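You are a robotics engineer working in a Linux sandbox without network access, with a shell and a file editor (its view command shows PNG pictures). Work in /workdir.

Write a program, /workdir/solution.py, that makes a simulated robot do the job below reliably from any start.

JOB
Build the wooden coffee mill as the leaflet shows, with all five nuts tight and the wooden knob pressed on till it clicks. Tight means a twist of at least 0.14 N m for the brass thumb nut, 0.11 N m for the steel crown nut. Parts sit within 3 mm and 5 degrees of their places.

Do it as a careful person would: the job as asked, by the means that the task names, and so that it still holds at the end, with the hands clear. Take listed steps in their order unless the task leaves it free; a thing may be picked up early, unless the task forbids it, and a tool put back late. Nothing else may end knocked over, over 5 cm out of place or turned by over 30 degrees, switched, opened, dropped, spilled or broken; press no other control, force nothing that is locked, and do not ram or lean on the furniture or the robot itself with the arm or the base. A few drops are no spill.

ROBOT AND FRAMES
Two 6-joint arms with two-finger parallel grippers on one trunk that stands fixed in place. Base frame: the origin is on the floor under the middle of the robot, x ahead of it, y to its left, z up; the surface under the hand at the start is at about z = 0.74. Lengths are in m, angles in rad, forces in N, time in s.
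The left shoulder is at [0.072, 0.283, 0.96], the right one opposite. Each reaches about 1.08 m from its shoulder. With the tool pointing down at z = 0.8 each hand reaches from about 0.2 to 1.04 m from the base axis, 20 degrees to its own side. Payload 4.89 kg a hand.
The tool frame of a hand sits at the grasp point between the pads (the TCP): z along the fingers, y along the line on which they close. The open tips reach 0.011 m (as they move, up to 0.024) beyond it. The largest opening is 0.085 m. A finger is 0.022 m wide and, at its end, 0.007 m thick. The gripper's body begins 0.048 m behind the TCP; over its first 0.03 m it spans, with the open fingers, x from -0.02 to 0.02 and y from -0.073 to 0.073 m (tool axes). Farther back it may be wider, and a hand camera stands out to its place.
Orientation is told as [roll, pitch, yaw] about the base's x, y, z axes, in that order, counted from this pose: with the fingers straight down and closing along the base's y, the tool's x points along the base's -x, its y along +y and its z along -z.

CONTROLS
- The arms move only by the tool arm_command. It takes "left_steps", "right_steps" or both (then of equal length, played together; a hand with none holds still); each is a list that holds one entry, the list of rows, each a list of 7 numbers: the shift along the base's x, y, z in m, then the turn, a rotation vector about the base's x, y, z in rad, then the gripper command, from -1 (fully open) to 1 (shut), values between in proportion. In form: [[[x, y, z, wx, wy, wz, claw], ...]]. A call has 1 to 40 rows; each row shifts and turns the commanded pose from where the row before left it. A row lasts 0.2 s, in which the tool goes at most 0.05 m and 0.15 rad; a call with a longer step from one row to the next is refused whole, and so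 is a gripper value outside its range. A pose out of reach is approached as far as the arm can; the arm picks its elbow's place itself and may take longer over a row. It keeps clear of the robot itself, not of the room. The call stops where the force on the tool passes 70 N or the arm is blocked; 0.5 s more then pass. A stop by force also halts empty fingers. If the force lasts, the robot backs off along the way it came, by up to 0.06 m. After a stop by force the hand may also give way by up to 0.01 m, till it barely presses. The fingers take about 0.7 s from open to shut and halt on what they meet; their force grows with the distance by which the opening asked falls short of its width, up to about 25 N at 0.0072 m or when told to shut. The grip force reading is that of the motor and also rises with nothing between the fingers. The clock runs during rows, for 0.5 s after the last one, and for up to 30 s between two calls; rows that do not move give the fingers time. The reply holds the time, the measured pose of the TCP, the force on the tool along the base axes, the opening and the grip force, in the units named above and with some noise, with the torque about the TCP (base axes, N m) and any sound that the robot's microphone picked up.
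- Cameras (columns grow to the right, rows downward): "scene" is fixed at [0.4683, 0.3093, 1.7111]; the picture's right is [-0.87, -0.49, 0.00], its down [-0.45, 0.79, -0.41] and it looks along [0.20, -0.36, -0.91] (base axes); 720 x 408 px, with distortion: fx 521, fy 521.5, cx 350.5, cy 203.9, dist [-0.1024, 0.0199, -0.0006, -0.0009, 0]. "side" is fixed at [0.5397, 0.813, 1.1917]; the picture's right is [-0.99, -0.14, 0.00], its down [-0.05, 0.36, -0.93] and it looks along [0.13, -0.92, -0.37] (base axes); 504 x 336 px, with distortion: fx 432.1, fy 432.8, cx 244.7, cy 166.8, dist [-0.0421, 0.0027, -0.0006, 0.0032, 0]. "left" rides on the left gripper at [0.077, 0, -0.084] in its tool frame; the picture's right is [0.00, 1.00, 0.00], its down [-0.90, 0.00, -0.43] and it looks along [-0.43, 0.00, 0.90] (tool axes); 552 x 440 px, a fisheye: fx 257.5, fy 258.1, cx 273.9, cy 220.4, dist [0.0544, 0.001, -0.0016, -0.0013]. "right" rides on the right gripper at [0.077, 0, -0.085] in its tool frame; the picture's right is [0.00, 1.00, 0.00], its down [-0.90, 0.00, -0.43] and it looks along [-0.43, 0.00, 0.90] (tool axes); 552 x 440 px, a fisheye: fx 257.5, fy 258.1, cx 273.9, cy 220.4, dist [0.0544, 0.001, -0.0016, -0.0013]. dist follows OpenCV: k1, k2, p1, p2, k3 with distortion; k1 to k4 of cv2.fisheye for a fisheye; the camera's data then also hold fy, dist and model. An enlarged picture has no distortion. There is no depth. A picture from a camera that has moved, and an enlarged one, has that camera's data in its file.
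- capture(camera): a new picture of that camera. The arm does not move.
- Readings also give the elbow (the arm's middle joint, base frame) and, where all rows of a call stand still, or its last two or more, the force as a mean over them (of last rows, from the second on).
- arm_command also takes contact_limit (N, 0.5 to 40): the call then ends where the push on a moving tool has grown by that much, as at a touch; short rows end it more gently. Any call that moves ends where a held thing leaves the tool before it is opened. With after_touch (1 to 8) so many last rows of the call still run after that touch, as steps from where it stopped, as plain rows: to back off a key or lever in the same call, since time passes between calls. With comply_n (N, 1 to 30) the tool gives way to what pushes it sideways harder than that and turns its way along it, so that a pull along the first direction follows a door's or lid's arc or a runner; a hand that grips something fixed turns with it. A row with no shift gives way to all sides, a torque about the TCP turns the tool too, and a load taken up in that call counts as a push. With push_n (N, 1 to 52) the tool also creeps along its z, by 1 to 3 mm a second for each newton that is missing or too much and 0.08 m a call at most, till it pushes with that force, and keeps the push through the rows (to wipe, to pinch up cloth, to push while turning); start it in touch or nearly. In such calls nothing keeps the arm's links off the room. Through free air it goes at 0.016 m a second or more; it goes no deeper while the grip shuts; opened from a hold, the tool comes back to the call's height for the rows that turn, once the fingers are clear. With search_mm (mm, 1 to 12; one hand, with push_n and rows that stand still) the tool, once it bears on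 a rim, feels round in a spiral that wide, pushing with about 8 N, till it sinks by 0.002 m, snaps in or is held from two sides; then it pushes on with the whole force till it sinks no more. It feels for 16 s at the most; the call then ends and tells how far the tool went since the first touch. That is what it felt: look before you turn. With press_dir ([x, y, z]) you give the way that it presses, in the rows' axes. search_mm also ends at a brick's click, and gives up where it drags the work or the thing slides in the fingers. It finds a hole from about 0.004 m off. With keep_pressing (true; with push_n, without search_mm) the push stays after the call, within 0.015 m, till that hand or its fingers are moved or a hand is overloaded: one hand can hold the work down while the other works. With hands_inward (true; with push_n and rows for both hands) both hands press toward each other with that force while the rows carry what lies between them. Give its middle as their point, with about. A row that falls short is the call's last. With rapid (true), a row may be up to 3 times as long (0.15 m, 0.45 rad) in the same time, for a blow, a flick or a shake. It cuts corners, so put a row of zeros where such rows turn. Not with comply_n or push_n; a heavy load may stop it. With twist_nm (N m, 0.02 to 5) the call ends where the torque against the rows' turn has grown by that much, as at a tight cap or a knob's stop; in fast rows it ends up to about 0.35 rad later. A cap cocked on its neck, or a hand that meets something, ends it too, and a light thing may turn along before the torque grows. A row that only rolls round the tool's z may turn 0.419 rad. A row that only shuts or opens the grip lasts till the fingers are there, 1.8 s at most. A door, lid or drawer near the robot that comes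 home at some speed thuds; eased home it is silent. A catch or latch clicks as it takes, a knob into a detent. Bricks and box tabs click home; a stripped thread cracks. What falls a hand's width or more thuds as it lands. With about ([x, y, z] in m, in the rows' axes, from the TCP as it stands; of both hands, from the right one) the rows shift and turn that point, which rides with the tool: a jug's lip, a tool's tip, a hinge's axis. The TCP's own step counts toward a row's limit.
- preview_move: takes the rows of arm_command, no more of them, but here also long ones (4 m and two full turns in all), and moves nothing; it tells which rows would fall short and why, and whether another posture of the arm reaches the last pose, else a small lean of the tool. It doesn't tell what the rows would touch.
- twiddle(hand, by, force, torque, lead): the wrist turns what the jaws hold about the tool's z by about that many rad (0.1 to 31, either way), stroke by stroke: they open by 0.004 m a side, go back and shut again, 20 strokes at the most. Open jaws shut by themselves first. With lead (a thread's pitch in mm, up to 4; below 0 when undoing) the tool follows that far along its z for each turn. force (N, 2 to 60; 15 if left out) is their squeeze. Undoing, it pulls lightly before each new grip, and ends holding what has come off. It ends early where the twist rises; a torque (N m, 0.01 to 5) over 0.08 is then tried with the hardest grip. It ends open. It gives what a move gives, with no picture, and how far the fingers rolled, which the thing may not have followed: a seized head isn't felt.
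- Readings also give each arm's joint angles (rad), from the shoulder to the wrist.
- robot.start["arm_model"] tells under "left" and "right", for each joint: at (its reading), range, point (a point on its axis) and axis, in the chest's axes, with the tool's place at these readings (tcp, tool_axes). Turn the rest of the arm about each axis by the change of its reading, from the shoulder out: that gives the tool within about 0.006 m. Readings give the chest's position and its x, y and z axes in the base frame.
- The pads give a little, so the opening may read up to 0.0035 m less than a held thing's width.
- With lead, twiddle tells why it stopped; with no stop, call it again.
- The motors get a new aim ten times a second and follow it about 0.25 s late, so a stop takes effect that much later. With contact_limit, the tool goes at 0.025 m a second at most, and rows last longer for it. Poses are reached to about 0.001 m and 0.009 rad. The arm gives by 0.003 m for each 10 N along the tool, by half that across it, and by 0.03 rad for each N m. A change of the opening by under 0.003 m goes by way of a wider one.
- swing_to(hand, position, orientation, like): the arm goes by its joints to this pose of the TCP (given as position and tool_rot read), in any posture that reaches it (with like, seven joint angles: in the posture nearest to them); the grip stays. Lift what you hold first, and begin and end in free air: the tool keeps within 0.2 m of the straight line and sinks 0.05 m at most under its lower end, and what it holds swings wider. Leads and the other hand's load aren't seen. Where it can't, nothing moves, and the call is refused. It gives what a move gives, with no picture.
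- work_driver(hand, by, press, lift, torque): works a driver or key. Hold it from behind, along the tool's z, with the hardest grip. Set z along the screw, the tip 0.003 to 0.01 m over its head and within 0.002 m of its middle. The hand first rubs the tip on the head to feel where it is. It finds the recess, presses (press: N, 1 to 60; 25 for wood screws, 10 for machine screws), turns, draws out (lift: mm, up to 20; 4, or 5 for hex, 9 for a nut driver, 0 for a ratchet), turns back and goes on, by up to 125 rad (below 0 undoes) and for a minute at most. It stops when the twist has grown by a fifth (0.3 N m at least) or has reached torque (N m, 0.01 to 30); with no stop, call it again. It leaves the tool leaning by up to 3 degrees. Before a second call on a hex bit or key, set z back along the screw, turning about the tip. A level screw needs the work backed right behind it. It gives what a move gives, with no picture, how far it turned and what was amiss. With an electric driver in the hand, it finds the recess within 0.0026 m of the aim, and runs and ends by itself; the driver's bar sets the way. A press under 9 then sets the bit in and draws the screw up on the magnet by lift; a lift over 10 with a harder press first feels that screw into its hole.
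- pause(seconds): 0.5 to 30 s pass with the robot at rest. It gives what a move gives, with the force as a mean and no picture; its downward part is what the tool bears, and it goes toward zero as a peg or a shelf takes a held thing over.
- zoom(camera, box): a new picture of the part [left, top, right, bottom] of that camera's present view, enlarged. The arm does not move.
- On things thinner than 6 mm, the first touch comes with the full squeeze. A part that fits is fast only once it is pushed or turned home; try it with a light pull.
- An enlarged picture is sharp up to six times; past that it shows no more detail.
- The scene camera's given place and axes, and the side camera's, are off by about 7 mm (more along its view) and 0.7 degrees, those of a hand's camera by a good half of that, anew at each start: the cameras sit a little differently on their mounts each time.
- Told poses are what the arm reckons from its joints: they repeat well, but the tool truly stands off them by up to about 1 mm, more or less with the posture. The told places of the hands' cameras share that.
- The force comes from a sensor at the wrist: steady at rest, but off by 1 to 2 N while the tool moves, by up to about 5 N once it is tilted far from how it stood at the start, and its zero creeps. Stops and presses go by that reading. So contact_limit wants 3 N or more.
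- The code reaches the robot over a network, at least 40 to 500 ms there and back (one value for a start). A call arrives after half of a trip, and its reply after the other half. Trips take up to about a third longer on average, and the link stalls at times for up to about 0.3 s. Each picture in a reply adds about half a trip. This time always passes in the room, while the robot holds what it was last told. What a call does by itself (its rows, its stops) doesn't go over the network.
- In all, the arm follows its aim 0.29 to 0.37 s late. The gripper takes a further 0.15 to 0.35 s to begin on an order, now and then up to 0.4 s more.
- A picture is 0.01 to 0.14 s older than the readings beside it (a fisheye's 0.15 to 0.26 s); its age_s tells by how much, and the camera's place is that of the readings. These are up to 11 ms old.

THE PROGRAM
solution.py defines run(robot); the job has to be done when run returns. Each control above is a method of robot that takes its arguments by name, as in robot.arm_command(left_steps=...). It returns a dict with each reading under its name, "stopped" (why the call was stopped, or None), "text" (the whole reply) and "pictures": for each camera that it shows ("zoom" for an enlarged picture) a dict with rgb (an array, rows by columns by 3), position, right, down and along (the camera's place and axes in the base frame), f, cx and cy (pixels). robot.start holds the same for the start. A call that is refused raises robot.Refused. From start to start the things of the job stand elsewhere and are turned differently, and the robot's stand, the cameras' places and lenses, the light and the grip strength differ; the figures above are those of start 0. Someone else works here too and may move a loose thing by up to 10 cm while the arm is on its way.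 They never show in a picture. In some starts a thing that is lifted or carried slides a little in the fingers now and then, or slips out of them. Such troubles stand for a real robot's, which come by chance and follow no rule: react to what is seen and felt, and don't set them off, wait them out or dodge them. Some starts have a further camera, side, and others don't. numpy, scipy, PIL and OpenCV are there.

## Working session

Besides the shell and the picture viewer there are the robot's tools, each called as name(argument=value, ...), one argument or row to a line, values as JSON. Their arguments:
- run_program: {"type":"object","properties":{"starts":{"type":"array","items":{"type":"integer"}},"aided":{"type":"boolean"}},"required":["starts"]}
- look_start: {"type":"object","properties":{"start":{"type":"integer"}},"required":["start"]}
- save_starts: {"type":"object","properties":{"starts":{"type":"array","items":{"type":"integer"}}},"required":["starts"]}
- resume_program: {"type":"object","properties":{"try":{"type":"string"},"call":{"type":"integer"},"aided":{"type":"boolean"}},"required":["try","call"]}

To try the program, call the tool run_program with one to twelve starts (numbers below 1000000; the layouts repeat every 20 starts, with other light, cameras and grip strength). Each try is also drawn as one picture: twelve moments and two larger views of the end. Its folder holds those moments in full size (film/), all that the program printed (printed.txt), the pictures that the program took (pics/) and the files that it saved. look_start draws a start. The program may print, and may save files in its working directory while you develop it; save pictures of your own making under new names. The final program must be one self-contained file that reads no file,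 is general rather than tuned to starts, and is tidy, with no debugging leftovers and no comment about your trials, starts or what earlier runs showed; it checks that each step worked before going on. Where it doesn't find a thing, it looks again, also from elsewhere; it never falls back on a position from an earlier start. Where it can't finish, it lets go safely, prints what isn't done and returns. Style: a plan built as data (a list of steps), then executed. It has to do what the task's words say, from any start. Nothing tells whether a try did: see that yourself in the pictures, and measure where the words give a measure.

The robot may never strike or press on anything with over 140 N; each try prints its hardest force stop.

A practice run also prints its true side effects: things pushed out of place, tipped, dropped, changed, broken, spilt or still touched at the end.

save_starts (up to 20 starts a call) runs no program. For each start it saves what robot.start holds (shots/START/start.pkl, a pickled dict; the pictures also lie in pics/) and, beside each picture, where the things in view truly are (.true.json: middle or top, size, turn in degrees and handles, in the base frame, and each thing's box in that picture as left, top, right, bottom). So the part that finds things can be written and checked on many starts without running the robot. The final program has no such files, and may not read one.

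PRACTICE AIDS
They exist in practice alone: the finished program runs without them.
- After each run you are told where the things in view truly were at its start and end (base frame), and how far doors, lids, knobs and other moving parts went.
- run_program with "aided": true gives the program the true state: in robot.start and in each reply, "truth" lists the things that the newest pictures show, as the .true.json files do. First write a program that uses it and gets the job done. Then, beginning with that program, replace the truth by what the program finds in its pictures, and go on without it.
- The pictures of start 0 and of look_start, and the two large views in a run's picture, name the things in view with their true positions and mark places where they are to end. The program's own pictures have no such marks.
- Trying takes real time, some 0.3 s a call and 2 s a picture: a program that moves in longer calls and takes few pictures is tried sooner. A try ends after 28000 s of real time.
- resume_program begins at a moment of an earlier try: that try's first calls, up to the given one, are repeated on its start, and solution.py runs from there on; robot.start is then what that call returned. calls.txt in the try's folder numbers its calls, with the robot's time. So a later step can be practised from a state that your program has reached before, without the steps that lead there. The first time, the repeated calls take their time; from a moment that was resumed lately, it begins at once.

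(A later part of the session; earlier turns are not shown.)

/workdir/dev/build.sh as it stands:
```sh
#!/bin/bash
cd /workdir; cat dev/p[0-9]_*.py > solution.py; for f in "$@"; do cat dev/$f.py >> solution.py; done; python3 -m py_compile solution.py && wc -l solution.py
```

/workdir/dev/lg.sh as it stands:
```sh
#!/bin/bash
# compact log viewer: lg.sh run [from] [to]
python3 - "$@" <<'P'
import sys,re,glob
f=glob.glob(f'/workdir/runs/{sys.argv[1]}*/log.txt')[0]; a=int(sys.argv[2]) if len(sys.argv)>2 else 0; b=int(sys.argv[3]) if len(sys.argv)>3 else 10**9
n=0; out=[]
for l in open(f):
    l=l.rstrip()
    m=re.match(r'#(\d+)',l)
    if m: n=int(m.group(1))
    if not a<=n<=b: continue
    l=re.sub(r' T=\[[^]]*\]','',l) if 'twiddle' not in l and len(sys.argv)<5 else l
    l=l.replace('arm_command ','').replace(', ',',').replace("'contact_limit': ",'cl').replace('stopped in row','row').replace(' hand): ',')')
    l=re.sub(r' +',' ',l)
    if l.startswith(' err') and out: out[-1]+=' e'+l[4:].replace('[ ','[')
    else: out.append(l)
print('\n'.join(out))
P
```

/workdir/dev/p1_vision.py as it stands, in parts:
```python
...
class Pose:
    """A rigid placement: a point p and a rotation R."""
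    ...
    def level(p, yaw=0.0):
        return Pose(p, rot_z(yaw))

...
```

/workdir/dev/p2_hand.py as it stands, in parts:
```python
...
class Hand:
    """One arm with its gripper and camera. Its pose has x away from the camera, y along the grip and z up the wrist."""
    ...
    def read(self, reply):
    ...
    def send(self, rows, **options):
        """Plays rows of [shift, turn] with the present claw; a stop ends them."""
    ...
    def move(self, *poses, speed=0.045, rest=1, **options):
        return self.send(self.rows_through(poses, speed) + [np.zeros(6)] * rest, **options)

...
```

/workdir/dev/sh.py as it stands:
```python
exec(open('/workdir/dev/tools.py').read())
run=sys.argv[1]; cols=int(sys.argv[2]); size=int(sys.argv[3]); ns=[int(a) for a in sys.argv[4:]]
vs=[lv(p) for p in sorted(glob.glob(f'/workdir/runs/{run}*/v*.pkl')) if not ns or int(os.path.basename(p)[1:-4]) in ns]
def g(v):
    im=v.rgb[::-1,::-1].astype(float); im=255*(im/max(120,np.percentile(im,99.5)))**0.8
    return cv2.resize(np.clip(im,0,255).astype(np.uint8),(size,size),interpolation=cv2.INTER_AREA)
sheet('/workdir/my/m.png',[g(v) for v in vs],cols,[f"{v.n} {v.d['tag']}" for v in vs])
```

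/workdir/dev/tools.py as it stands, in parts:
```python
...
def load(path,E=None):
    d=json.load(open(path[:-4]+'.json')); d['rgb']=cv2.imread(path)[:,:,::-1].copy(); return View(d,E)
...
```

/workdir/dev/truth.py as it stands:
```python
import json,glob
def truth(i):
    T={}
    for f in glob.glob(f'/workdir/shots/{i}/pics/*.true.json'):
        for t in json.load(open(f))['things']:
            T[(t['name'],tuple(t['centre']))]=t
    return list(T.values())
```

```bash
cd /workdir && dev/lg.sh 014 | cut -c1-260; python3 dev/sh.py 014 6 230
```

```text
#176 plate t=294.9 (5.1s) left p=[0.4489,0.45,1.05] r=[-0.005,0.0,-0.003] F=[-0.2,0.3,0.3] w=0.014 g=0.1 e [-1.1 0. 0. -5. 0. -3. ]
#177 plate t=297.7 (3.1s) right p=[0.7001,-0.0992,1.0496] r=[0.002,0.002,-0.002] F=[0.2,-0.7,-0.4] w=0.0853 g=0.1 e [0.1 0.8 -0.4 2. 2. -2. ]
#178 plate t=299.9 (1.8s) right p=[0.8672,-0.0275,0.9392] r=[0.005,-0.004,-0.002] F=[0.2,-0.8,0.3] w=0.0853 g=0.0 right hand out of reach,approached as far as the arm can: row 6 (row 6: joint 3 at its end (1 is at the shoulder); short by 0.023 m and 0.0 rad) e
 measure top plate score 0.97 sup 0.92 [0.8575 0.0068 0.74 ] 0.06
#180 plate t=301.2 (1.1s) right p=[0.8692,-0.0269,0.9368] r=[0.007,-0.007,-0.002] F=[0.5,-0.5,0.0] w=0.0853 g=0.1 right hand out of reach,approached as far as the arm can: row 1 (row 1: joint 3 at its end (1 is at the shoulder); short by 0.02 m and 0.0 rad) e 
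 measure top plate score 0.97 sup 0.96 [0.8578 0.0066 0.74 ] 0.07
#182 plate t=302.5 (0.9s) right p=[0.8697,-0.0265,0.9353] r=[0.007,-0.007,-0.002] F=[-0.1,-0.7,0.0] w=0.0853 g=0.1 right hand out of reach,approached as far as the arm can: row 1 (row 1: joint 3 at its end (1 is at the shoulder); short by 0.02 m and 0.0 rad) e
 measure top plate score 0.98 sup 0.96 [0.8575 0.0067 0.74 ] 0.06
#184 plate t=304.5 (1.4s) right p=[0.8696,-0.0267,0.9359] r=[0.007,-0.009,-0.002] F=[0.25,-0.62,-0.12] w=0.058 g=0.1 e [-0.1 -0.2 0.6 -0. -2. 0. ]
#185 plate t=306.7 (2.0s) right p=[0.8581,-0.0287,0.7844] r=[-0.005,-0.005,-0.002] F=[0.0,-0.6,0.1] w=0.0585 g=0.2 e [0.5 -0.2 0.4 -5. -5. -3.1]
#186 plate t=308.9 (1.6s) right {cl4} p=[0.8582,-0.0287,0.764] r=[-0.005,-0.005,-0.002] F=[0.0,-1.0,0.2] w=0.0585 g=0.1 e [0.6 -0.2 -0. -5. -5. -3.1]
#187 plate t=311.3 (3.0s) right p=[0.8583,-0.0288,0.7643] r=[-0.005,-0.005,0.002] F=[0.09,-0.48,0.18] w=0.0432 g=24.8 e [0.7 -0.3 0.3 -5. -5. 0.9]
 held [-0.0008 0.0352 -0.0241] [ 0. 0.0352 -0.024 ]
#189 plate t=313.2 (3.0s) right p=[0.8583,-0.0288,0.779] r=[-0.005,-0.005,0.0] F=[0.8,-0.9,-1.0] w=0.0428 g=24.7 e [0.7 -0.3 -0. -5. -5. -1.1]
#190 plate t=315.2 (2.7s) right p=[0.8577,-0.0283,0.9144] r=[-0.005,-0.005,0.0] F=[0.3,-0.7,-1.3] w=0.0428 g=24.6 e [0.1 0.2 0.4 -5. -5. -1.1]
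 truth mill top plate [0.858,0.006,0.895] -90.0 0 [0.89,0.9]
#192 plate t=317.1 (1.8s) right p=[0.7978,0.0089,0.9116] r=[0.0,0.001,0.018] F=[0.6,-0.7,-1.0] w=0.0428 g=24.7 e [0.2 -0.3 0.5 -0. 1. -0.3]
 frame [0.7188 0.0113 0.7404] 91.58 sup 0.51
#194 plate t=319.0 (2.3s) right p=[0.7206,-0.0242,0.9122] r=[0.002,-0.005,0.026] F=[0.5,-0.4,-0.5] w=0.0428 g=25.1 e [0. -0.4 0.6 2.1 -4.9 -1.5]
#195 plate t=320.4 (1.6s) right p=[0.721,-0.0239,0.8802] r=[0.002,-0.005,0.026] F=[0.0,-0.4,-0.8] w=0.0428 g=23.9 e [0.4 -0.1 0.1 2.1 -4.9 -1.5]
#196 plate t=321.8 (1.7s) right p=[0.7202,-0.0248,0.8755] r=[0.002,-0.005,0.026] F=[0.5,-0.7,-0.2] w=0.0428 g=24.3 e [0.2 -1. 0.5 2.1 -4.9 -1.5]
#197 plate t=323.2 (1.6s) right p=[0.7206,-0.0234,0.875] r=[0.002,-0.005,0.026] F=[0.2,-0.7,-0.6] w=0.0428 g=24.1 e [-0.2 -0.5 0.3 2.1 -4.9 -1.5]
#198 plate t=324.6 (2.1s) right p=[0.7206,-0.0234,0.8748] r=[0.002,-0.005,0.026] F=[-0.1,-0.4,-0.8] w=0.0428 g=24.5 e [0.2 0.9 -0.4 2.1 -4.9 -1.5]
#199 plate t=326.0 (1.9s) right p=[0.7197,-0.024,0.8751] r=[0.002,-0.005,0.026] F=[-0.1,-0.4,-0.8] w=0.0428 g=24.4 e [-0.7 0.3 -0.3 2.1 -4.9 -1.5]
#200 plate t=327.4 (2.3s) right p=[0.721,-0.024,0.8752] r=[0.002,-0.005,0.026] F=[-0.2,-0.2,-0.5] w=0.0428 g=25.3 e [-0.3 -0.3 0.1 2.1 -4.9 -1.5]
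 settled 4 [ 0.72 0.11 -0.05] [-0. 0. 0.]
#202 plate t=329.2 (2.6s) right {cl4} p=[0.7208,-0.024,0.8713] r=[0.003,-0.003,0.026] F=[-1.0,-0.3,-0.6] w=0.0428 g=24.5 STOP row 4 (right)touch e [0. 0. 0. 0. 0. 0.]
 depth [ 0.0002 -0.0002 0.0242]
#204 plate t=349.1 (52.6s) right {'push_n': 6,'search_mm': 2} p=[0.7185,-0.0265,0.8474] r=[0.011,-0.012,0.084] F=[0.36,0.04,4.3] w=0.0428 g=24.1 the right tool went since the first touch: [-0.0021,-0.0025,-0.0009] e [0. 0. 0. 0. 0. 0.]
 depth after search [-0.0021 -0.0027 0.0003]
#206 plate t=351.6 (4.7s) right p=[0.7183,-0.0265,0.8474] r=[0.011,-0.012,0.084] F=[0.58,-0.29,0.09] w=0.0565 g=0.0 e [-0.2 0. 0. 0. 0. 0. ]
#207 plate t=353.3 (1.6s) right p=[0.7185,-0.0274,0.9043] r=[0.01,-0.012,0.066] F=[0.3,-0.4,-0.9] w=0.0565 g=0.0 e [0. -0.9 -3.1 -1. -0.1 -18. ]
 truth mill frame [0.715,0.009,0.794] 94.0 0 [0.74,0.848]
 truth mill top plate [0.716,0.008,0.829] -86.0 0 [0.824,0.834]
#209 burr t=355.2 (1.7s) right p=[0.7186,-0.0276,0.9546] r=[0.01,-0.01,0.066] F=[0.0,-0.6,-0.4] w=0.0565 g=0.0 e [0.1 -1.1 -2.8 -1.1 1.9 -18. ]
#210 burr t=357.8 (2.7s) right p=[0.8168,-0.3028,0.8776] r=[0.003,0.002,-0.016] F=[0.5,-0.2,0.0] w=0.0565 g=0.0 e [0.4 -1.3 -2.5 3. 2. -16. ]
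 measure ring burr score 0.92 sup 0.94 [ 0.7378 -0.2978 0.74 ] 0.0
#212 burr t=359.8 (1.6s) right p=[0.8168,-0.3027,0.8775] r=[0.002,0.002,-0.016] F=[0.32,0.05,-0.15] w=0.0605 g=0.0 e [0.4 -1.2 -2.6 2. 2. -16. ]
#213 burr t=361.9 (2.0s) right p=[0.7385,-0.299,0.7945] r=[0.002,0.004,-0.016] F=[0.3,-0.5,0.3] w=0.0605 g=0.0 e [0.7 -1.2 -2.8 2. 4. -16. ]
#214 burr t=364.2 (2.1s) right {cl4} p=[0.7383,-0.2989,0.775] r=[0.002,0.002,-0.016] F=[0.6,-0.2,0.3] w=0.0605 g=0.0 e [0.5 -1.1 -2.3 2. 2. -16. ]
#215 burr t=366.1 (2.9s) right p=[0.7383,-0.2988,0.775] r=[0.002,0.002,-0.016] F=[0.49,-0.33,0.36] w=0.0475 g=24.5 e [0.5 -1. -2.3 2. 2. -16. ]
 held [-0.0004 0. -0.035 ] [ 0. 0. -0.0373]
#217 burr t=368.1 (3.0s) right p=[0.7382,-0.2986,0.79] r=[0.002,0.004,-0.016] F=[0.2,-0.1,-2.2] w=0.0475 g=24.8 e [0.4 -0.8 -2.3 2. 4. -16. ]
#218 burr t=369.9 (3.6s) right p=[0.7382,-0.299,0.9151] r=[0.002,0.004,-0.016] F=[0.4,-0.3,-1.7] w=0.0475 g=24.6 e [0.4 -1.2 -2.2 2. 4. -16. ]
#220 burr t=372.7 (4.7s) right p=[0.7978,0.0077,0.8917] r=[0.002,0.004,-0.016] F=[0.1,-0.5,-1.5] w=0.0475 g=24.7 e [-0.4 -1.2 -2.4 2. 4. -16. ]
 top_look [0.7188 0.0113 0.74 ] [0.7174 0.0105 0.74 ] 0.0 0.22
#222 burr t=374.7 (2.2s) right p=[0.7183,0.0092,0.8895] r=[0.003,0.004,-0.016] F=[0.4,-0.3,-1.6] w=0.0475 g=24.6 e [0.4 -1.3 -2.2 3. 4. -16. ]
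#223 burr t=376.1 (2.0s) right p=[0.7181,0.0091,0.8742] r=[0.002,0.004,-0.016] F=[0.5,-0.5,-1.2] w=0.0475 g=24.4 e [0.2 -1.4 -1.8 2. 4. -16. ]
#224 burr t=377.5 (2.3s) right p=[0.7176,0.0104,0.8702] r=[-0.005,-0.002,0.002] F=[0.3,-0.7,-1.6] w=0.0475 g=24.6 e [-0. -1.4 -2.6 -3. 1.9 -14. ]
#225 burr t=378.9 (2.1s) right p=[0.7176,0.0105,0.8717] r=[-0.005,-0.002,0.002] F=[0.4,-0.2,-1.5] w=0.0475 g=24.3 e [-0.4 -0.2 -0.1 -5. -2. 2. ]
 settled 2 [ 0.19 0.13 -0.7 ] [ 5. 2. -2.]
#227 burr t=380.8 (4.0s) right {cl4} p=[0.7175,0.0101,0.8668] r=[-0.005,-0.002,0.002] F=[-0.2,-0.7,-2.0] w=0.0475 g=24.3 STOP row 5 (right)touch e [0. 0. 0. 0. 0. 0.]
 depth [-0.0004 -0.0004 0.0168]
#229 burr t=400.5 (77.0s) right {'push_n': 6,'search_mm': 2} p=[0.713,0.0078,0.8557] r=[0.001,-0.008,-0.002] F=[0.34,-0.76,3.83] w=0.0475 g=24.5 the right tool went since the first touch: [-0.0044,-0.0022,-0.0001] e [0. 0. 0. 0. 0. 0.]
 depth after search [-0.0049 -0.0027 0.0057]
#231 burr t=402.6 (4.9s) right p=[0.713,0.0078,0.8557] r=[0.001,-0.007,-0.004] F=[0.2,-0.6,-0.11] w=0.058 g=0.1 e [0. 0. 0. 0. 1. -2.]
#232 burr t=404.2 (1.2s) right p=[0.7115,0.009,0.9131] r=[0.0,-0.004,0.005] F=[0.1,-0.2,-1.0] w=0.058 g=0.1 e [-1.5 1.2 -2.6 -1. 4. 7. ]
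 truth steel ring burr [0.713,0.007,0.83] 25.0 0 [0.818,0.842]
 truth burr spindle [0.9,0.106,0.806] -91.0 0 [0.751,0.86]
#234 spindle t=406.1 (1.1s) right p=[0.7113,0.0089,0.9926] r=[0.0,-0.004,0.005] F=[0.0,-0.2,-0.4] w=0.058 g=0.0 e [-1.7 1.1 -3.1 -1. 4. 7. ]
#235 spindle t=407.8 (1.2s) right p=[0.8206,0.0479,0.9519] r=[-0.002,-0.004,0.005] F=[-0.3,-0.8,-0.4] w=0.058 g=0.1 right hand out of reach,approached as far as the arm can: row 4 (row 4: joint 3 at its end (1 is at the shoulder); short by 0.026 m and 0.0 rad)
 top_look [0.9 0.106 0.751] [0.9001 0.1061 0.751 ] -1.0 0.13
#237 spindle t=410.1 (1.4s) right p=[0.8204,0.0479,0.9524] r=[0.0,-0.004,0.005] F=[0.09,-0.55,-0.4] w=0.02 g=0.1 e [-0.2 0. 0.5 2. 0. 0. ]
#238 spindle t=411.1 (1.0s) right p=[0.8215,0.0482,0.9521] r=[0.0,-0.005,0.005] F=[0.3,-0.6,-0.4] w=0.02 g=0.1 right hand out of reach,approached as far as the arm can: row 1 (row 1: joint 3 at its end (1 is at the shoulder); short by 0.015 m and 0.0 rad) e [0
#239 spindle t=412.5 (1.4s) right {cl4} p=[0.8242,0.0509,0.9466] r=[0.005,-0.014,0.005] F=[0.1,-0.5,-0.3] w=0.02 g=0.0 right hand out of reach,approached as far as the arm can: row 3 (row 3: joint 3 at its end (1 is at the shoulder); short by 0.006 m and 0.0 r
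#240 spindle t=414.1 (1.0s) right p=[0.8243,0.0509,0.9466] r=[0.005,-0.014,0.005] F=[0.21,-0.5,-0.34] w=0.0 g=19.0 e [0.1 0. 0. 0. 0. 0. ]
 held [ 0.0733 0. -0.1969] [ 0. 0. -0.1117]
#242 spindle t=415.6 (1.4s) right p=[0.8259,0.0519,0.9434] r=[0.005,-0.016,0.005] F=[0.5,-0.8,-0.2] w=0.0 g=19.6 right hand out of reach,approached as far as the arm can: row 2 (row 2: joint 3 at its end (1 is at the shoulder); short by 0.011 m and 0.0 rad) e 
#243 spindle t=416.6 (1.1s) right p=[0.8264,0.0521,0.9432] r=[0.007,-0.017,0.005] F=[0.6,-0.4,0.0] w=0.0 g=19.2 right hand out of reach,approached as far as the arm can: row 1 (row 1: joint 3 at its end (1 is at the shoulder); short by 0.016 m and 0.0 rad) e [
 truth burr spindle [0.9,0.106,0.806] -91.0 0 [0.751,0.86]
#245 spindle t=418.5 (1.4s) right p=[0.7979,0.0089,0.9609] r=[0.008,-0.003,-0.003] F=[0.4,-0.6,0.2] w=0.0 g=19.0 e [-0.3 0. 0.8 8. -3. -3. ]
 top_look [0.7188 0.0113 0.74 ] [0.718 0.0113 0.74 ] 0.0 0.21
#247 spindle t=420.9 (1.6s) right p=[0.6447,0.0098,0.961] r=[0.0,0.0,0.021] F=[0.2,-0.3,-0.1] w=0.0 g=18.9 e [-0. 0.5 0.1 -0. -0. -6.5]
#248 spindle t=422.9 (1.4s) right p=[0.6451,0.0098,1.0446] r=[0.0,0.0,0.021] F=[-0.2,-0.3,-0.1] w=0.0 g=19.0 e [0.4 0.5 0.7 -0. -0. -6.5]
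#249 spindle t=424.2 (2.1s) right p=[0.6446,0.0097,1.038] r=[0.0,0.0,0.032] F=[0.5,-0.5,0.4] w=0.0 g=18.9 e [0.2 0.9 -0.2 -0. -0. -2.1]
#250 spindle t=425.7 (1.2s) right p=[0.6447,0.0088,1.0397] r=[0.0,0.0,0.032] F=[0.2,-0.4,-0.1] w=0.0 g=18.7 e [-0.2 0.3 -0.1 0. 0. 4.5]
 settled 2 [ 0.04 0.16 -0.78] [ 0. 0. -4.5]
#252 spindle t=427.9 (2.2s) right {cl4} p=[0.6447,0.009,1.0298] r=[0.0,0.0,0.032] F=[0.0,-0.5,-0.4] w=0.0 g=19.1 e [-0. -0.3 0.9 0. 0. 4.5]
#253 spindle t=429.9 (1.7s) right {cl6} p=[0.6448,0.0089,1.011] r=[0.0,0.0,0.032] F=[0.2,-0.7,0.1] w=0.0 g=19.1 e [0.1 -0.4 0.1 0. 0. 4.5]
 depth [ 0.0001 -0.0004 -0.0019]
#255 spindle t=431.9 (1.3s) right p=[0.6448,0.0089,1.0111] r=[0.0,0.0,0.032] F=[0.01,-0.47,-0.01] w=0.02 g=0.0 e [0.1 -0.4 0.2 0. 0. 4.5]
#256 spindle t=433.5 (1.1s) right p=[0.6445,0.0091,1.0715] r=[0.0,0.0,0.032] F=[0.2,-0.8,-0.3] w=0.02 g=0.0 e [-0.2 -0.2 0.6 0. 0. 4.5]
 truth steel ring burr [0.713,0.007,0.83] 25.0 0 [0.818,0.842]
 truth burr spindle [0.9,0.106,0.806] -91.0 0 [0.751,0.86]
#258 spindle t=436.0 (1.9s) right p=[0.7969,0.0074,0.9654] r=[0.0,0.002,0.005] F=[-0.1,-0.2,0.0] w=0.02 g=0.1 e [-0.6 -1.5 0.3 -0. 2. 5. ]
 top_look [0.718 0.0113 0.74 ] [0.7175 0.0118 0.74 ] 0.0 0.37
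#261 spindle t=438.6 (1.3s) right p=[0.6772,0.0077,0.9013] r=[0.0,0.0,0.005] F=[0.2,-0.7,-0.2] w=0.02 g=0.0 e [-0.3 -1.2 0.2 0. 0. 5. ]
```

View /workdir/my/m.png

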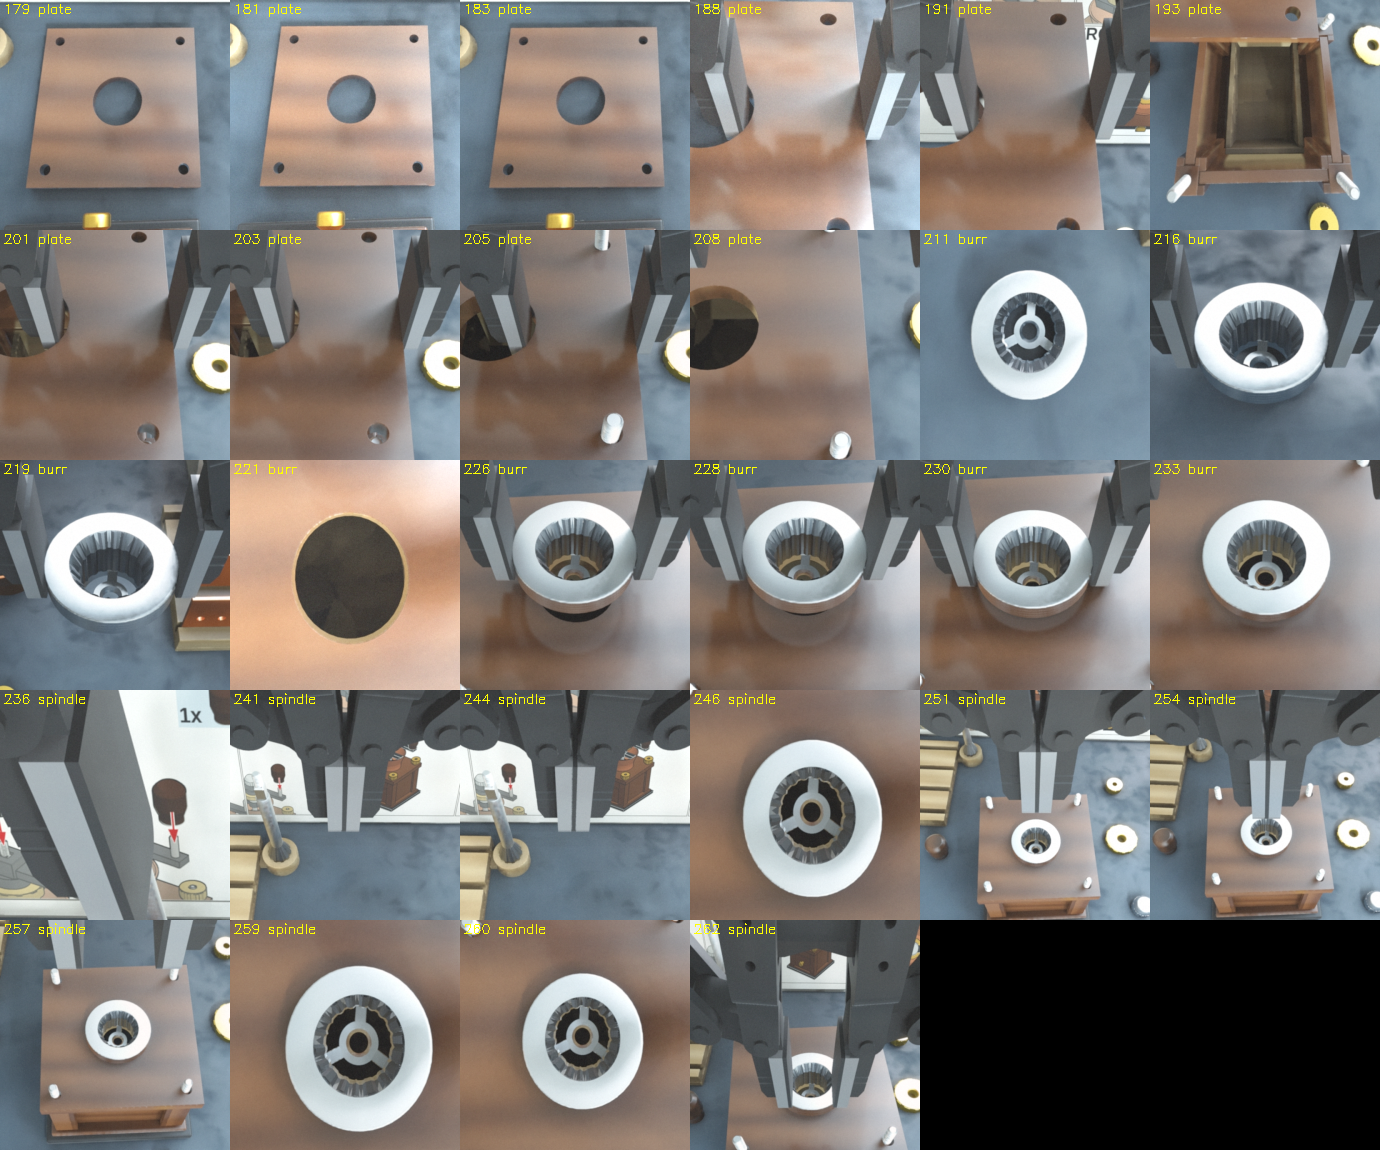

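```bash
cd /workdir && python3 - <<'E'
import pickle,numpy as np
np.set_printoptions(precision=4,suppress=True,linewidth=160)
for i in (0,7):
    s=pickle.load(open(f'shots/{i}/start.pkl','rb'))
    print([k for k in s if k not in('pictures',)])
    print(s['arm_model'])
    print(s['chest position'],s['chest axes'])
E
grep -h "joint" runs/014_start0/printed.txt | head -3
```

```text
['stopped', 'text', 'time', 'left_position', 'left_tool_rot', 'left_contact_force', 'left_torque', 'left_opening', 'left_grasp_force', 'left_joint angles', 'left_elbow', 'right_position', 'right_tool_rot', 'right_contact_force', 'right_torque', 'right_opening', 'right_grasp_force', 'right_joint angles', 'right_elbow', 'chest position', 'chest axes', 'arm_model']
{'left': {'at': [-0.08762, 0.19303, 0.0, 1.48178, 1.6736, 1.56957, -0.08727], 'range': [[-2.96706, 2.96706], [-1.65806, 1.95477], [0.0, 0.0], [0.03491, 2.86234], [-1.15192, 4.76475], [-2.96706, 2.96706], [-3.05433, 3.05433]], 'point': [[0.06, 0.42, 0.0], [0.0721, 0.2825, 0.0], [0.0721, 0.2825, 0.0], [0.1418, 0.4202, 0.4171], [0.5302, 0.4542, 0.3764], [0.5413, 0.3277, 0.3764], [0.6408, 0.3363, 0.2763]], 'axis': [[0.0, 0.0, -1.0], [-0.0874, 0.9962, 0.0], [0.0, 0.0, 0.0], [-0.0874, 0.9962, 0.0], [0.0874, -0.9962, 0.0], [0.9962, 0.0874, -0.0011], [0.001, 0.0014, 1.0]], 'slides': [False, False, False, False, False, False, False], 'tcp': [0.6407, 0.3361, 0.1343], 'tool_axes': [[-1.0, -0.0003, 0.001], [-0.0003, 1.0, -0.0014], [-0.001, -0.0014, -1.0]]}, 'right': {'at': [-0.05079, 0.19042, 0.0, 1.65876, 1.8504, 1.56975, -0.05114], 'range': [[-2.96706, 2.96706], [-1.65806, 1.95477], [0.0, 0.0], [0.03491, 2.86234], [-1.15192, 4.76475], [-2.96706, 2.96706], [-3.05433, 3.05433]], 'point': [[0.06, -0.42, 0.0], [0.067, -0.2822, 0.0], [0.067, -0.2822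, 0.0], [0.1407, -0.4171, 0.4173], [0.5171, -0.4362, 0.3097], [0.5235, -0.3094, 0.3097], [0.6235, -0.3143, 0.2098]], 'axis': [[0.0, 0.0, 1.0], [0.0507, 0.9987, 0.0], [0.0, 0.0, 0.0], [0.0507, 0.9987, 0.0], [-0.0507, -0.9987, 0.0], [-0.9987, 0.0507, -0.0013], [0.0014, 0.001, -1.0]], 'slides': [False, False, False, False, False, False, False], 'tcp': [0.6237, -0.3142, 0.0677], 'tool_axes': [[-1.0, -0.0005, -0.0014], [-0.0005, 1.0, 0.001], [0.0014, 0.001, -1.0]]}}
[-0.0, 0.0, 0.96] [[1.0, 0.0004, 0.0], [-0.0004, 1.0, 0.0], [0.0, 0.0, 1.0]]
['stopped', 'text', 'time', 'left_position', 'left_tool_rot', 'left_contact_force', 'left_torque', 'left_opening', 'left_grasp_force', 'left_joint angles', 'left_elbow', 'right_position', 'right_tool_rot', 'right_contact_force', 'right_torque', 'right_opening', 'right_grasp_force', 'right_joint angles', 'right_elbow', 'chest position', 'chest axes', 'arm_model']
{'left': {'at': [-0.08343, 0.04206, 0.0, 1.86506, 1.9073, 1.57062, -0.0836], 'range': [[-2.96706, 2.96706], [-1.65806, 1.95477], [0.0, 0.0], [0.03491, 2.86234], [-1.15192, 4.76475], [-2.96706, 2.96706], [-3.05433, 3.05433]], 'point': [[0.06, 0.42, 0.0], [0.0715, 0.2825, 0.0], [0.0715, 0.2825, 0.0], [0.0784, 0.4145, 0.4246], [0.4471, 0.4454, 0.2952], [0.4577, 0.3188, 0.2952], [0.5574, 0.3271, 0.1953]], 'axis': [[0.0, 0.0, -1.0], [-0.0833, 0.9965, 0.0], [0.0, 0.0, 0.0], [-0.0833, 0.9965, 0.0], [0.0833, -0.9965, 0.0], [0.9965, 0.0833, 0.0002], [-0.0002, 0.0001, 1.0]], 'slides': [False, False, False, False, False, False, False], 'tcp': [0.5574, 0.3271, 0.0532], 'tool_axes': [[-1.0, 0.0002, -0.0002], [0.0002, 1.0, -0.0001], [0.0002, -0.0001, -1.0]]}, 'right': {'at': [0.1946, 0.05969, 0.0, 1.786, 1.84638, 1.5708, 0.19495], 'range': [[-2.96706, 2.96706], [-1.65806, 1.95477], [0.0, 0.0],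 [0.03491, 2.86234], [-1.15192, 4.76475], [-2.96706, 2.96706], [-3.05433, 3.05433]], 'point': [[0.06, -0.42, 0.0], [0.0333, -0.2846, 0.0], [0.0333, -0.2846, 0.0], [0.0835, -0.4082, 0.4242], [0.4537, -0.3353, 0.3178], [0.4291, -0.2107, 0.3178], [0.5273, -0.1913, 0.2179]], 'axis': [[0.0, 0.0, 1.0], [-0.1934, 0.9811, 0.0], [0.0, 0.0, 0.0], [-0.1934, 0.9811, 0.0], [0.1934, -0.9811, 0.0], [-0.9811, -0.1934, -0.0007], [0.0007, 0.0001, -1.0]], 'slides': [False, False, False, False, False, False, False], 'tcp': [0.5274, -0.1913, 0.0759], 'tool_axes': [[-1.0, 0.0004, -0.0007], [0.0004, 1.0, 0.0001], [0.0007, 0.0001, -1.0]]}}
[0.0001, -0.0001, 0.96] [[1.0, 0.0, 0.0], [0.0, 1.0, 0.0], [0.0, 0.0, 1.0]]
```

```bash
cd /workdir && cat > /tmp/a.py <<'E'
exec(open('/workdir/dev/tools.py').read())
for i in range(20):
    T=truth(i); out=[]
    for t in T:
        c=t['centre']; d=[math.hypot(c[0]-0.06,c[1]-s*0.42) for s in (1,-1)]
        if min(d)>0.83 or 'frame' in t['name']: out.append(f"{t['name'].split()[-1]}({c[0]:.2f},{c[1]:.2f}) {d[0]:.3f}/{d[1]:.3f}")
    print(i,len(T),'; '.join(out))
E
python3 /tmp/a.py
```

```text
0 16 frame(0.72,0.01) 0.776/0.787; panel(0.87,0.17) 0.846/1.004; panel(0.91,0.17) 0.880/1.033; plate(0.86,0.01) 0.899/0.904; spindle(0.90,0.11) 0.897/0.991; nut(0.85,-0.10) 0.946/0.852
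1 16 frame(0.40,0.01) 0.536/0.548
2 16 frame(0.59,0.06) 0.640/0.709
3 16 frame(0.57,-0.08) 0.716/0.611
4 16 frame(0.63,-0.04) 0.732/0.681; burr(0.94,-0.32) 1.145/0.882; spacer(0.86,-0.17) 0.995/0.835
5 16 frame(0.58,-0.02) 0.681/0.659
6 16 frame(0.60,0.01) 0.677/0.686
7 16 frame(0.58,-0.00) 0.669/0.664
8 16 frame(0.43,-0.05) 0.599/0.525
9 16 frame(0.61,0.11) 0.631/0.759; hopper(0.87,-0.18) 1.009/0.849
10 16 frame(0.56,-0.01) 0.664/0.648
11 16 frame(0.65,0.06) 0.685/0.759; hopper(0.95,-0.23) 1.105/0.913
12 16 frame(0.66,-0.02) 0.742/0.717; plate(0.81,0.01) 0.855/0.860
13 16 frame(0.45,0.14) 0.480/0.679
14 16 frame(0.53,-0.05) 0.668/0.601
15 16 frame(0.55,0.05) 0.614/0.678; wheel(0.91,-0.28) 1.105/0.863
16 16 frame(0.71,0.06) 0.745/0.804; plate(0.85,0.06) 0.864/0.923; burr(0.85,-0.06) 0.927/0.869; hopper(0.88,-0.17) 1.004/0.854; spacer(0.98,-0.24) 1.135/0.937
17 16 frame(0.47,-0.07) 0.640/0.545
18 16 frame(0.66,-0.06) 0.769/0.702; plate(0.81,-0.03) 0.874/0.847
19 16 frame(0.52,0.02) 0.609/0.632
```

```bash
cd /workdir && cat > dev/x5.py <<'E'
def run(robot):
    R=Hand(robot,'right')
    R.move(Pose.level([0.65,-0.1,1.0]))
    def go(d,n=1,rest=1,**k):
        R.send([np.array(d,float)/n]*n+[np.zeros(6)]*rest,**k)
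        print((np.r_[R.aim.p-[0.65,-0.1,1.0]]*1000).round(2),((R.pose.p-[0.65,-0.1,1.0])*1000).round(1),R.reply['right_tool_rot'],R.reply['time'])
    np.set_printoptions(suppress=True)
    print('ramp x,y')
    for k in range(16): go([0.0002,0.0002,0,0,0,0])
    print('back')
    for k in range(12): go([-0.0002,-0.0002,0,0,0,0])
    print('3mm steps')
    for k in range(6): go([0.0031,0.0031,0,0,0,0])
    print('slow 3mm steps')
    for k in range(6): go([-0.0031,-0.0031,0,0,0,0],4)
    print('yaw ramp')
    for k in range(12): go([0,0,0,0.002,0.002,0.002])
E
dev/build.sh x5
```

```text
517 solution.py
```

run_program(
  starts=[0],
)

```text
start 0: the program ran to its end; ended at 68 s after 53 calls; force stops 0; side effects: none; picture: runs/015_start0/film.png
truly, at the start (base frame, m): mill frame middle [0.719, 0.01, 0.794], turned 91.0 degrees; grounds drawer middle [0.573, 0.11, 0.761], turned -150.0 degrees; mill wall panel middle [0.833, 0.175, 0.781], turned -91.0 degrees; mill wall panel middle [0.869, 0.174, 0.781], turned -91.0 degrees; mill wall panel middle [0.905, 0.174, 0.781], turned -91.0 degrees; mill front rail middle [0.797, 0.176, 0.759], turned -91.0 degrees; mill top plate middle [0.858, 0.005, 0.745], turned -90.0 degrees; steel ring burr middle [0.737, -0.299, 0.752], turned 25.0 degrees; burr spindle middle [0.9, 0.106, 0.806], turned -91.0 degrees; copper bean hopper middle [0.859, -0.211, 0.76], turned 66.0 degrees; steel spacer middle [0.592, -0.219, 0.746], turned 93.0 degrees; notched grind wheel middle [0.767, -0.104, 0.744], turned -13.0 degrees; black lock ring middle [0.565, -0.088, 0.744], turned -153.0 degrees; mill crank arm middle [0.496, -0.171, 0.753], turned 32.0 degrees; brass thumb nut middle [0.647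, -0.241, 0.746], turned 93.0 degrees; brass thumb nut middle [0.85, -0.101, 0.746], turned 143.0 degrees
truly, at the end (base frame, m): mill frame middle [0.719, 0.01, 0.794], turned 91.0 degrees; grounds drawer middle [0.573, 0.11, 0.761], turned -150.0 degrees; mill wall panel middle [0.833, 0.175, 0.781], turned -91.0 degrees; mill wall panel middle [0.869, 0.174, 0.781], turned -91.0 degrees; mill wall panel middle [0.905, 0.174, 0.781], turned -91.0 degrees; mill front rail middle [0.797, 0.176, 0.759], turned -91.0 degrees; mill top plate middle [0.858, 0.005, 0.745], turned -90.0 degrees; steel ring burr middle [0.737, -0.299, 0.752], turned 25.0 degrees; burr spindle middle [0.9, 0.106, 0.806], turned -91.0 degrees; copper bean hopper middle [0.859, -0.211, 0.76], turned 66.0 degrees; steel spacer middle [0.592, -0.219, 0.746], turned 93.0 degrees; notched grind wheel middle [0.767, -0.104, 0.744], turned -13.0 degrees; black lock ring middle [0.565, -0.088, 0.744], turned -153.0 degrees; mill crank arm middle [0.496, -0.171, 0.753], turned 32.0 degrees; brass thumb nut middle [0.647, -0.241, 0.746], turned 93.0 degrees; brass thumb nut middle [0.85, -0.101, 0.746], turned 143.0 degrees

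[1.8 1.8 0. ] [1.9 1.2 0.1] [0.002, -0.002, 0.0] 12.9
[2. 2. 0.] [1.9 1.2 0.1] [0.002, -0.002, 0.0] 14.1
[2.2 2.2 0. ] [1.9 1.2 0.1] [0.002, -0.002, 0.0] 15.3
[2.4 2.4 0. ] [ 1.9  2.9 -0.1] [0.002, -0.002, 0.002] 16.5
[2.6 2.6 0. ] [1.9 2.8 0. ] [0.002, -0.002, 0.0] 17.6
[2.8 2.8 0. ] [1.9 2.9 0. ] [0.002, -0.002, 0.0] 18.9
[3. 3. 0.] [1.9 2.8 0. ] [0.002, -0.002, 0.0] 20.1
[3.2 3.2 0. ] [3.  3.1 0.1] [0.002, -0.002, 0.002] 21.2
back
[3. 3. 0.] [3.  3.1 0.1] [0.002, -0.002, 0.0] 22.4
[2.8 2.8 0. ] [ 2.3  2.5 -0.1] [0.002, -0.002, 0.0] 23.6
[2.6 2.6 0. ] [ 2.2  2.6 -0.1] [0.002, -0.002, 0.0] 24.8
[2.4 2.4 0. ] [ 2.2  2.6 -0.1] [0.002, -0.002, 0.0] 26.0
[2.2 2.2 0. ] [ 2.2  2.6 -0.1] [0.002, -0.002, 0.0] 27.2
[2. 2. 0.] [1.3 2.2 0. ] [0.002, -0.002, 0.0] 28.4
[1.8 1.8 0. ] [1.3 2.3 0. ] [0.002, -0.002, 0.0] 29.6
[1.6 1.6 0. ] [1.3 2.3 0. ] [0.002, -0.002, 0.0] 30.8
[1.4 1.4 0. ] [1.  0.8 0.1] [0.002, -0.002, 0.0] 32.0
[1.2 1.2 0. ] [1.  0.8 0. ] [0.002, -0.002, 0.0] 33.2
[1. 1. 0.] [1.  0.8 0. ] [0.002, -0.002, 0.0] 34.4
[0.8 0.8 0. ] [1.  0.8 0.1] [0.002, -0.002, 0.0] 35.6
3mm steps
[3.9 3.9 0. ] [3.5 3.7 0.2] [0.002, -0.002, 0.0] 36.8
[7. 7. 0.] [6.6 6.3 0.1] [0.002, 0.0, 0.002] 38.0
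[10.1 10.1  0. ] [9.8 9.7 0.1] [0.002, 0.0, 0.002] 39.1
[13.2 13.2  0. ] [13.  12.7  0.3] [0.002, 0.0, 0.002] 40.3
[16.3 16.3  0. ] [16.2 15.9  0.6] [0.002, -0.002, 0.002] 41.5
[19.4 19.4  0. ] [19.4 19.   0. ] [0.002, 0.0, 0.002] 42.7
slow 3mm steps
[16.3 16.3  0. ] [16.  15.8  0.3] [0.002, -0.002, 0.0] 44.5
[13.2 13.2  0. ] [12.7 12.7  0. ] [0.002, -0.002, 0.0] 46.3
[10.1 10.1  0. ] [ 9.4  9.9 -0.2] [0.002, -0.002, 0.0] 48.1
[7. 7. 0.] [ 6.   6.6 -0.1] [0.002, -0.002, 0.0] 49.9
[3.9 3.9 0. ] [2.9 3.6 0.1] [0.002, -0.002, 0.0] 51.7
[0.8 0.8 0. ] [-0.1 -0.4  0.7] [0.002, -0.002, 0.0] 53.5
yaw ramp
[0.8 0.8 0. ] [-0.1 -0.4  0.7] [0.002, -0.002, 0.0] 54.7
[0.8 0.8 0. ] [-0.1 -0.4  0.7] [0.002, -0.002, 0.0] 55.9
[0.8 0.8 0. ] [ 0.  -0.5  0.7] [0.009, 0.003, 0.011] 57.1
[0.8 0.8 0. ] [ 0.  -0.5  0.7] [0.009, 0.003, 0.011] 58.3
[0.8 0.8 0. ] [-0.5  0.4  0.5] [0.006, 0.01, 0.008] 59.5
[0.8 0.8 0. ] [-0.4  0.3  0.5] [0.006, 0.01, 0.008] 60.6
[0.8 0.8 0. ] [-0.4  0.2  0.5] [0.012, 0.016, 0.01] 61.8
[0.8 0.8 0. ] [-0.4  0.3  0.5] [0.012, 0.016, 0.019] 63.0
[0.8 0.8 0. ] [-0.4  0.3  0.5] [0.012, 0.016, 0.019] 64.2
[0.8 0.8 0. ] [-0.4  0.2  0.5] [0.021, 0.019, 0.019] 65.4
[0.8 0.8 0. ] [-0.4  0.2  0.5] [0.021, 0.019, 0.019] 66.6
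[0.8 0.8 0. ] [-0.4  0.2  0.5] [0.021, 0.019, 0.019] 67.8
```

```bash
cd /workdir && cat runs/015*/printed.txt
```

```text
ramp x,y
[0.2 0.2 0. ] [0.  0.4 0. ] [0.002, 0.0, 0.002] 3.3
[0.4 0.4 0. ] [0.  0.4 0.1] [0.002, -0.002, 0.0] 4.5
[0.6 0.6 0. ] [0.  0.4 0.1] [0.002, -0.002, 0.0] 5.7
[0.8 0.8 0. ] [0.  0.4 0.1] [0.002, -0.002, 0.0] 6.9
[1. 1. 0.] [ 1.   0.7 -0.2] [0.002, 0.0, 0.002] 8.1
[1.2 1.2 0. ] [ 1.1  0.7 -0.1] [0.002, -0.002, 0.0] 9.3
[1.4 1.4 0. ] [ 1.1  0.7 -0.1] [0.002, -0.002, 0.0] 10.5
[1.6 1.6 0. ] [1.9 1.2 0.1] [0.002, 0.0, 0.002] 11.7
[1.8 1.8 0. ] [1.9 1.2 0.1] [0.002, -0.002, 0.0] 12.9
[2. 2. 0.] [1.9 1.2 0.1] [0.002, -0.002, 0.0] 14.1
[2.2 2.2 0. ] [1.9 1.2 0.1] [0.002, -0.002, 0.0] 15.3
[2.4 2.4 0. ] [ 1.9  2.9 -0.1] [0.002, -0.002, 0.002] 16.5
[2.6 2.6 0. ] [1.9 2.8 0. ] [0.002, -0.002, 0.0] 17.6
[2.8 2.8 0. ] [1.9 2.9 0. ] [0.002, -0.002, 0.0] 18.9
[3. 3. 0.] [1.9 2.8 0. ] [0.002, -0.002, 0.0] 20.1
[3.2 3.2 0. ] [3.  3.1 0.1] [0.002, -0.002, 0.002] 21.2
back
[3. 3. 0.] [3.  3.1 0.1] [0.002, -0.002, 0.0] 22.4
[2.8 2.8 0. ] [ 2.3  2.5 -0.1] [0.002, -0.002, 0.0] 23.6
[2.6 2.6 0. ] [ 2.2  2.6 -0.1] [0.002, -0.002, 0.0] 24.8
[2.4 2.4 0. ] [ 2.2  2.6 -0.1] [0.002, -0.002, 0.0] 26.0
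[2.2 2.2 0. ] [ 2.2  2.6 -0.1] [0.002, -0.002, 0.0] 27.2
[2. 2. 0.] [1.3 2.2 0. ] [0.002, -0.002, 0.0] 28.4
[1.8 1.8 0. ] [1.3 2.3 0. ] [0.002, -0.002, 0.0] 29.6
[1.6 1.6 0. ] [1.3 2.3 0. ] [0.002, -0.002, 0.0] 30.8
[1.4 1.4 0. ] [1.  0.8 0.1] [0.002, -0.002, 0.0] 32.0
[1.2 1.2 0. ] [1.  0.8 0. ] [0.002, -0.002, 0.0] 33.2
[1. 1. 0.] [1.  0.8 0. ] [0.002, -0.002, 0.0] 34.4
[0.8 0.8 0. ] [1.  0.8 0.1] [0.002, -0.002, 0.0] 35.6
3mm steps
[3.9 3.9 0. ] [3.5 3.7 0.2] [0.002, -0.002, 0.0] 36.8
[7. 7. 0.] [6.6 6.3 0.1] [0.002, 0.0, 0.002] 38.0
[10.1 10.1  0. ] [9.8 9.7 0.1] [0.002, 0.0, 0.002] 39.1
[13.2 13.2  0. ] [13.  12.7  0.3] [0.002, 0.0, 0.002] 40.3
[16.3 16.3  0. ] [16.2 15.9  0.6] [0.002, -0.002, 0.002] 41.5
[19.4 19.4  0. ] [19.4 19.   0. ] [0.002, 0.0, 0.002] 42.7
slow 3mm steps
[16.3 16.3  0. ] [16.  15.8  0.3] [0.002, -0.002, 0.0] 44.5
[13.2 13.2  0. ] [12.7 12.7  0. ] [0.002, -0.002, 0.0] 46.3
[10.1 10.1  0. ] [ 9.4  9.9 -0.2] [0.002, -0.002, 0.0] 48.1
[7. 7. 0.] [ 6.   6.6 -0.1] [0.002, -0.002, 0.0] 49.9
[3.9 3.9 0. ] [2.9 3.6 0.1] [0.002, -0.002, 0.0] 51.7
[0.8 0.8 0. ] [-0.1 -0.4  0.7] [0.002, -0.002, 0.0] 53.5
yaw ramp
[0.8 0.8 0. ] [-0.1 -0.4  0.7] [0.002, -0.002, 0.0] 54.7
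[0.8 0.8 0. ] [-0.1 -0.4  0.7] [0.002, -0.002, 0.0] 55.9
[0.8 0.8 0. ] [ 0.  -0.5  0.7] [0.009, 0.003, 0.011] 57.1
[0.8 0.8 0. ] [ 0.  -0.5  0.7] [0.009, 0.003, 0.011] 58.3
[0.8 0.8 0. ] [-0.5  0.4  0.5] [0.006, 0.01, 0.008] 59.5
[0.8 0.8 0. ] [-0.4  0.3  0.5] [0.006, 0.01, 0.008] 60.6
[0.8 0.8 0. ] [-0.4  0.2  0.5] [0.012, 0.016, 0.01] 61.8
[0.8 0.8 0. ] [-0.4  0.3  0.5] [0.012, 0.016, 0.019] 63.0
[0.8 0.8 0. ] [-0.4  0.3  0.5] [0.012, 0.016, 0.019] 64.2
[0.8 0.8 0. ] [-0.4  0.2  0.5] [0.021, 0.019, 0.019] 65.4
[0.8 0.8 0. ] [-0.4  0.2  0.5] [0.021, 0.019, 0.019] 66.6
[0.8 0.8 0. ] [-0.4  0.2  0.5] [0.021, 0.019, 0.019] 67.8
```

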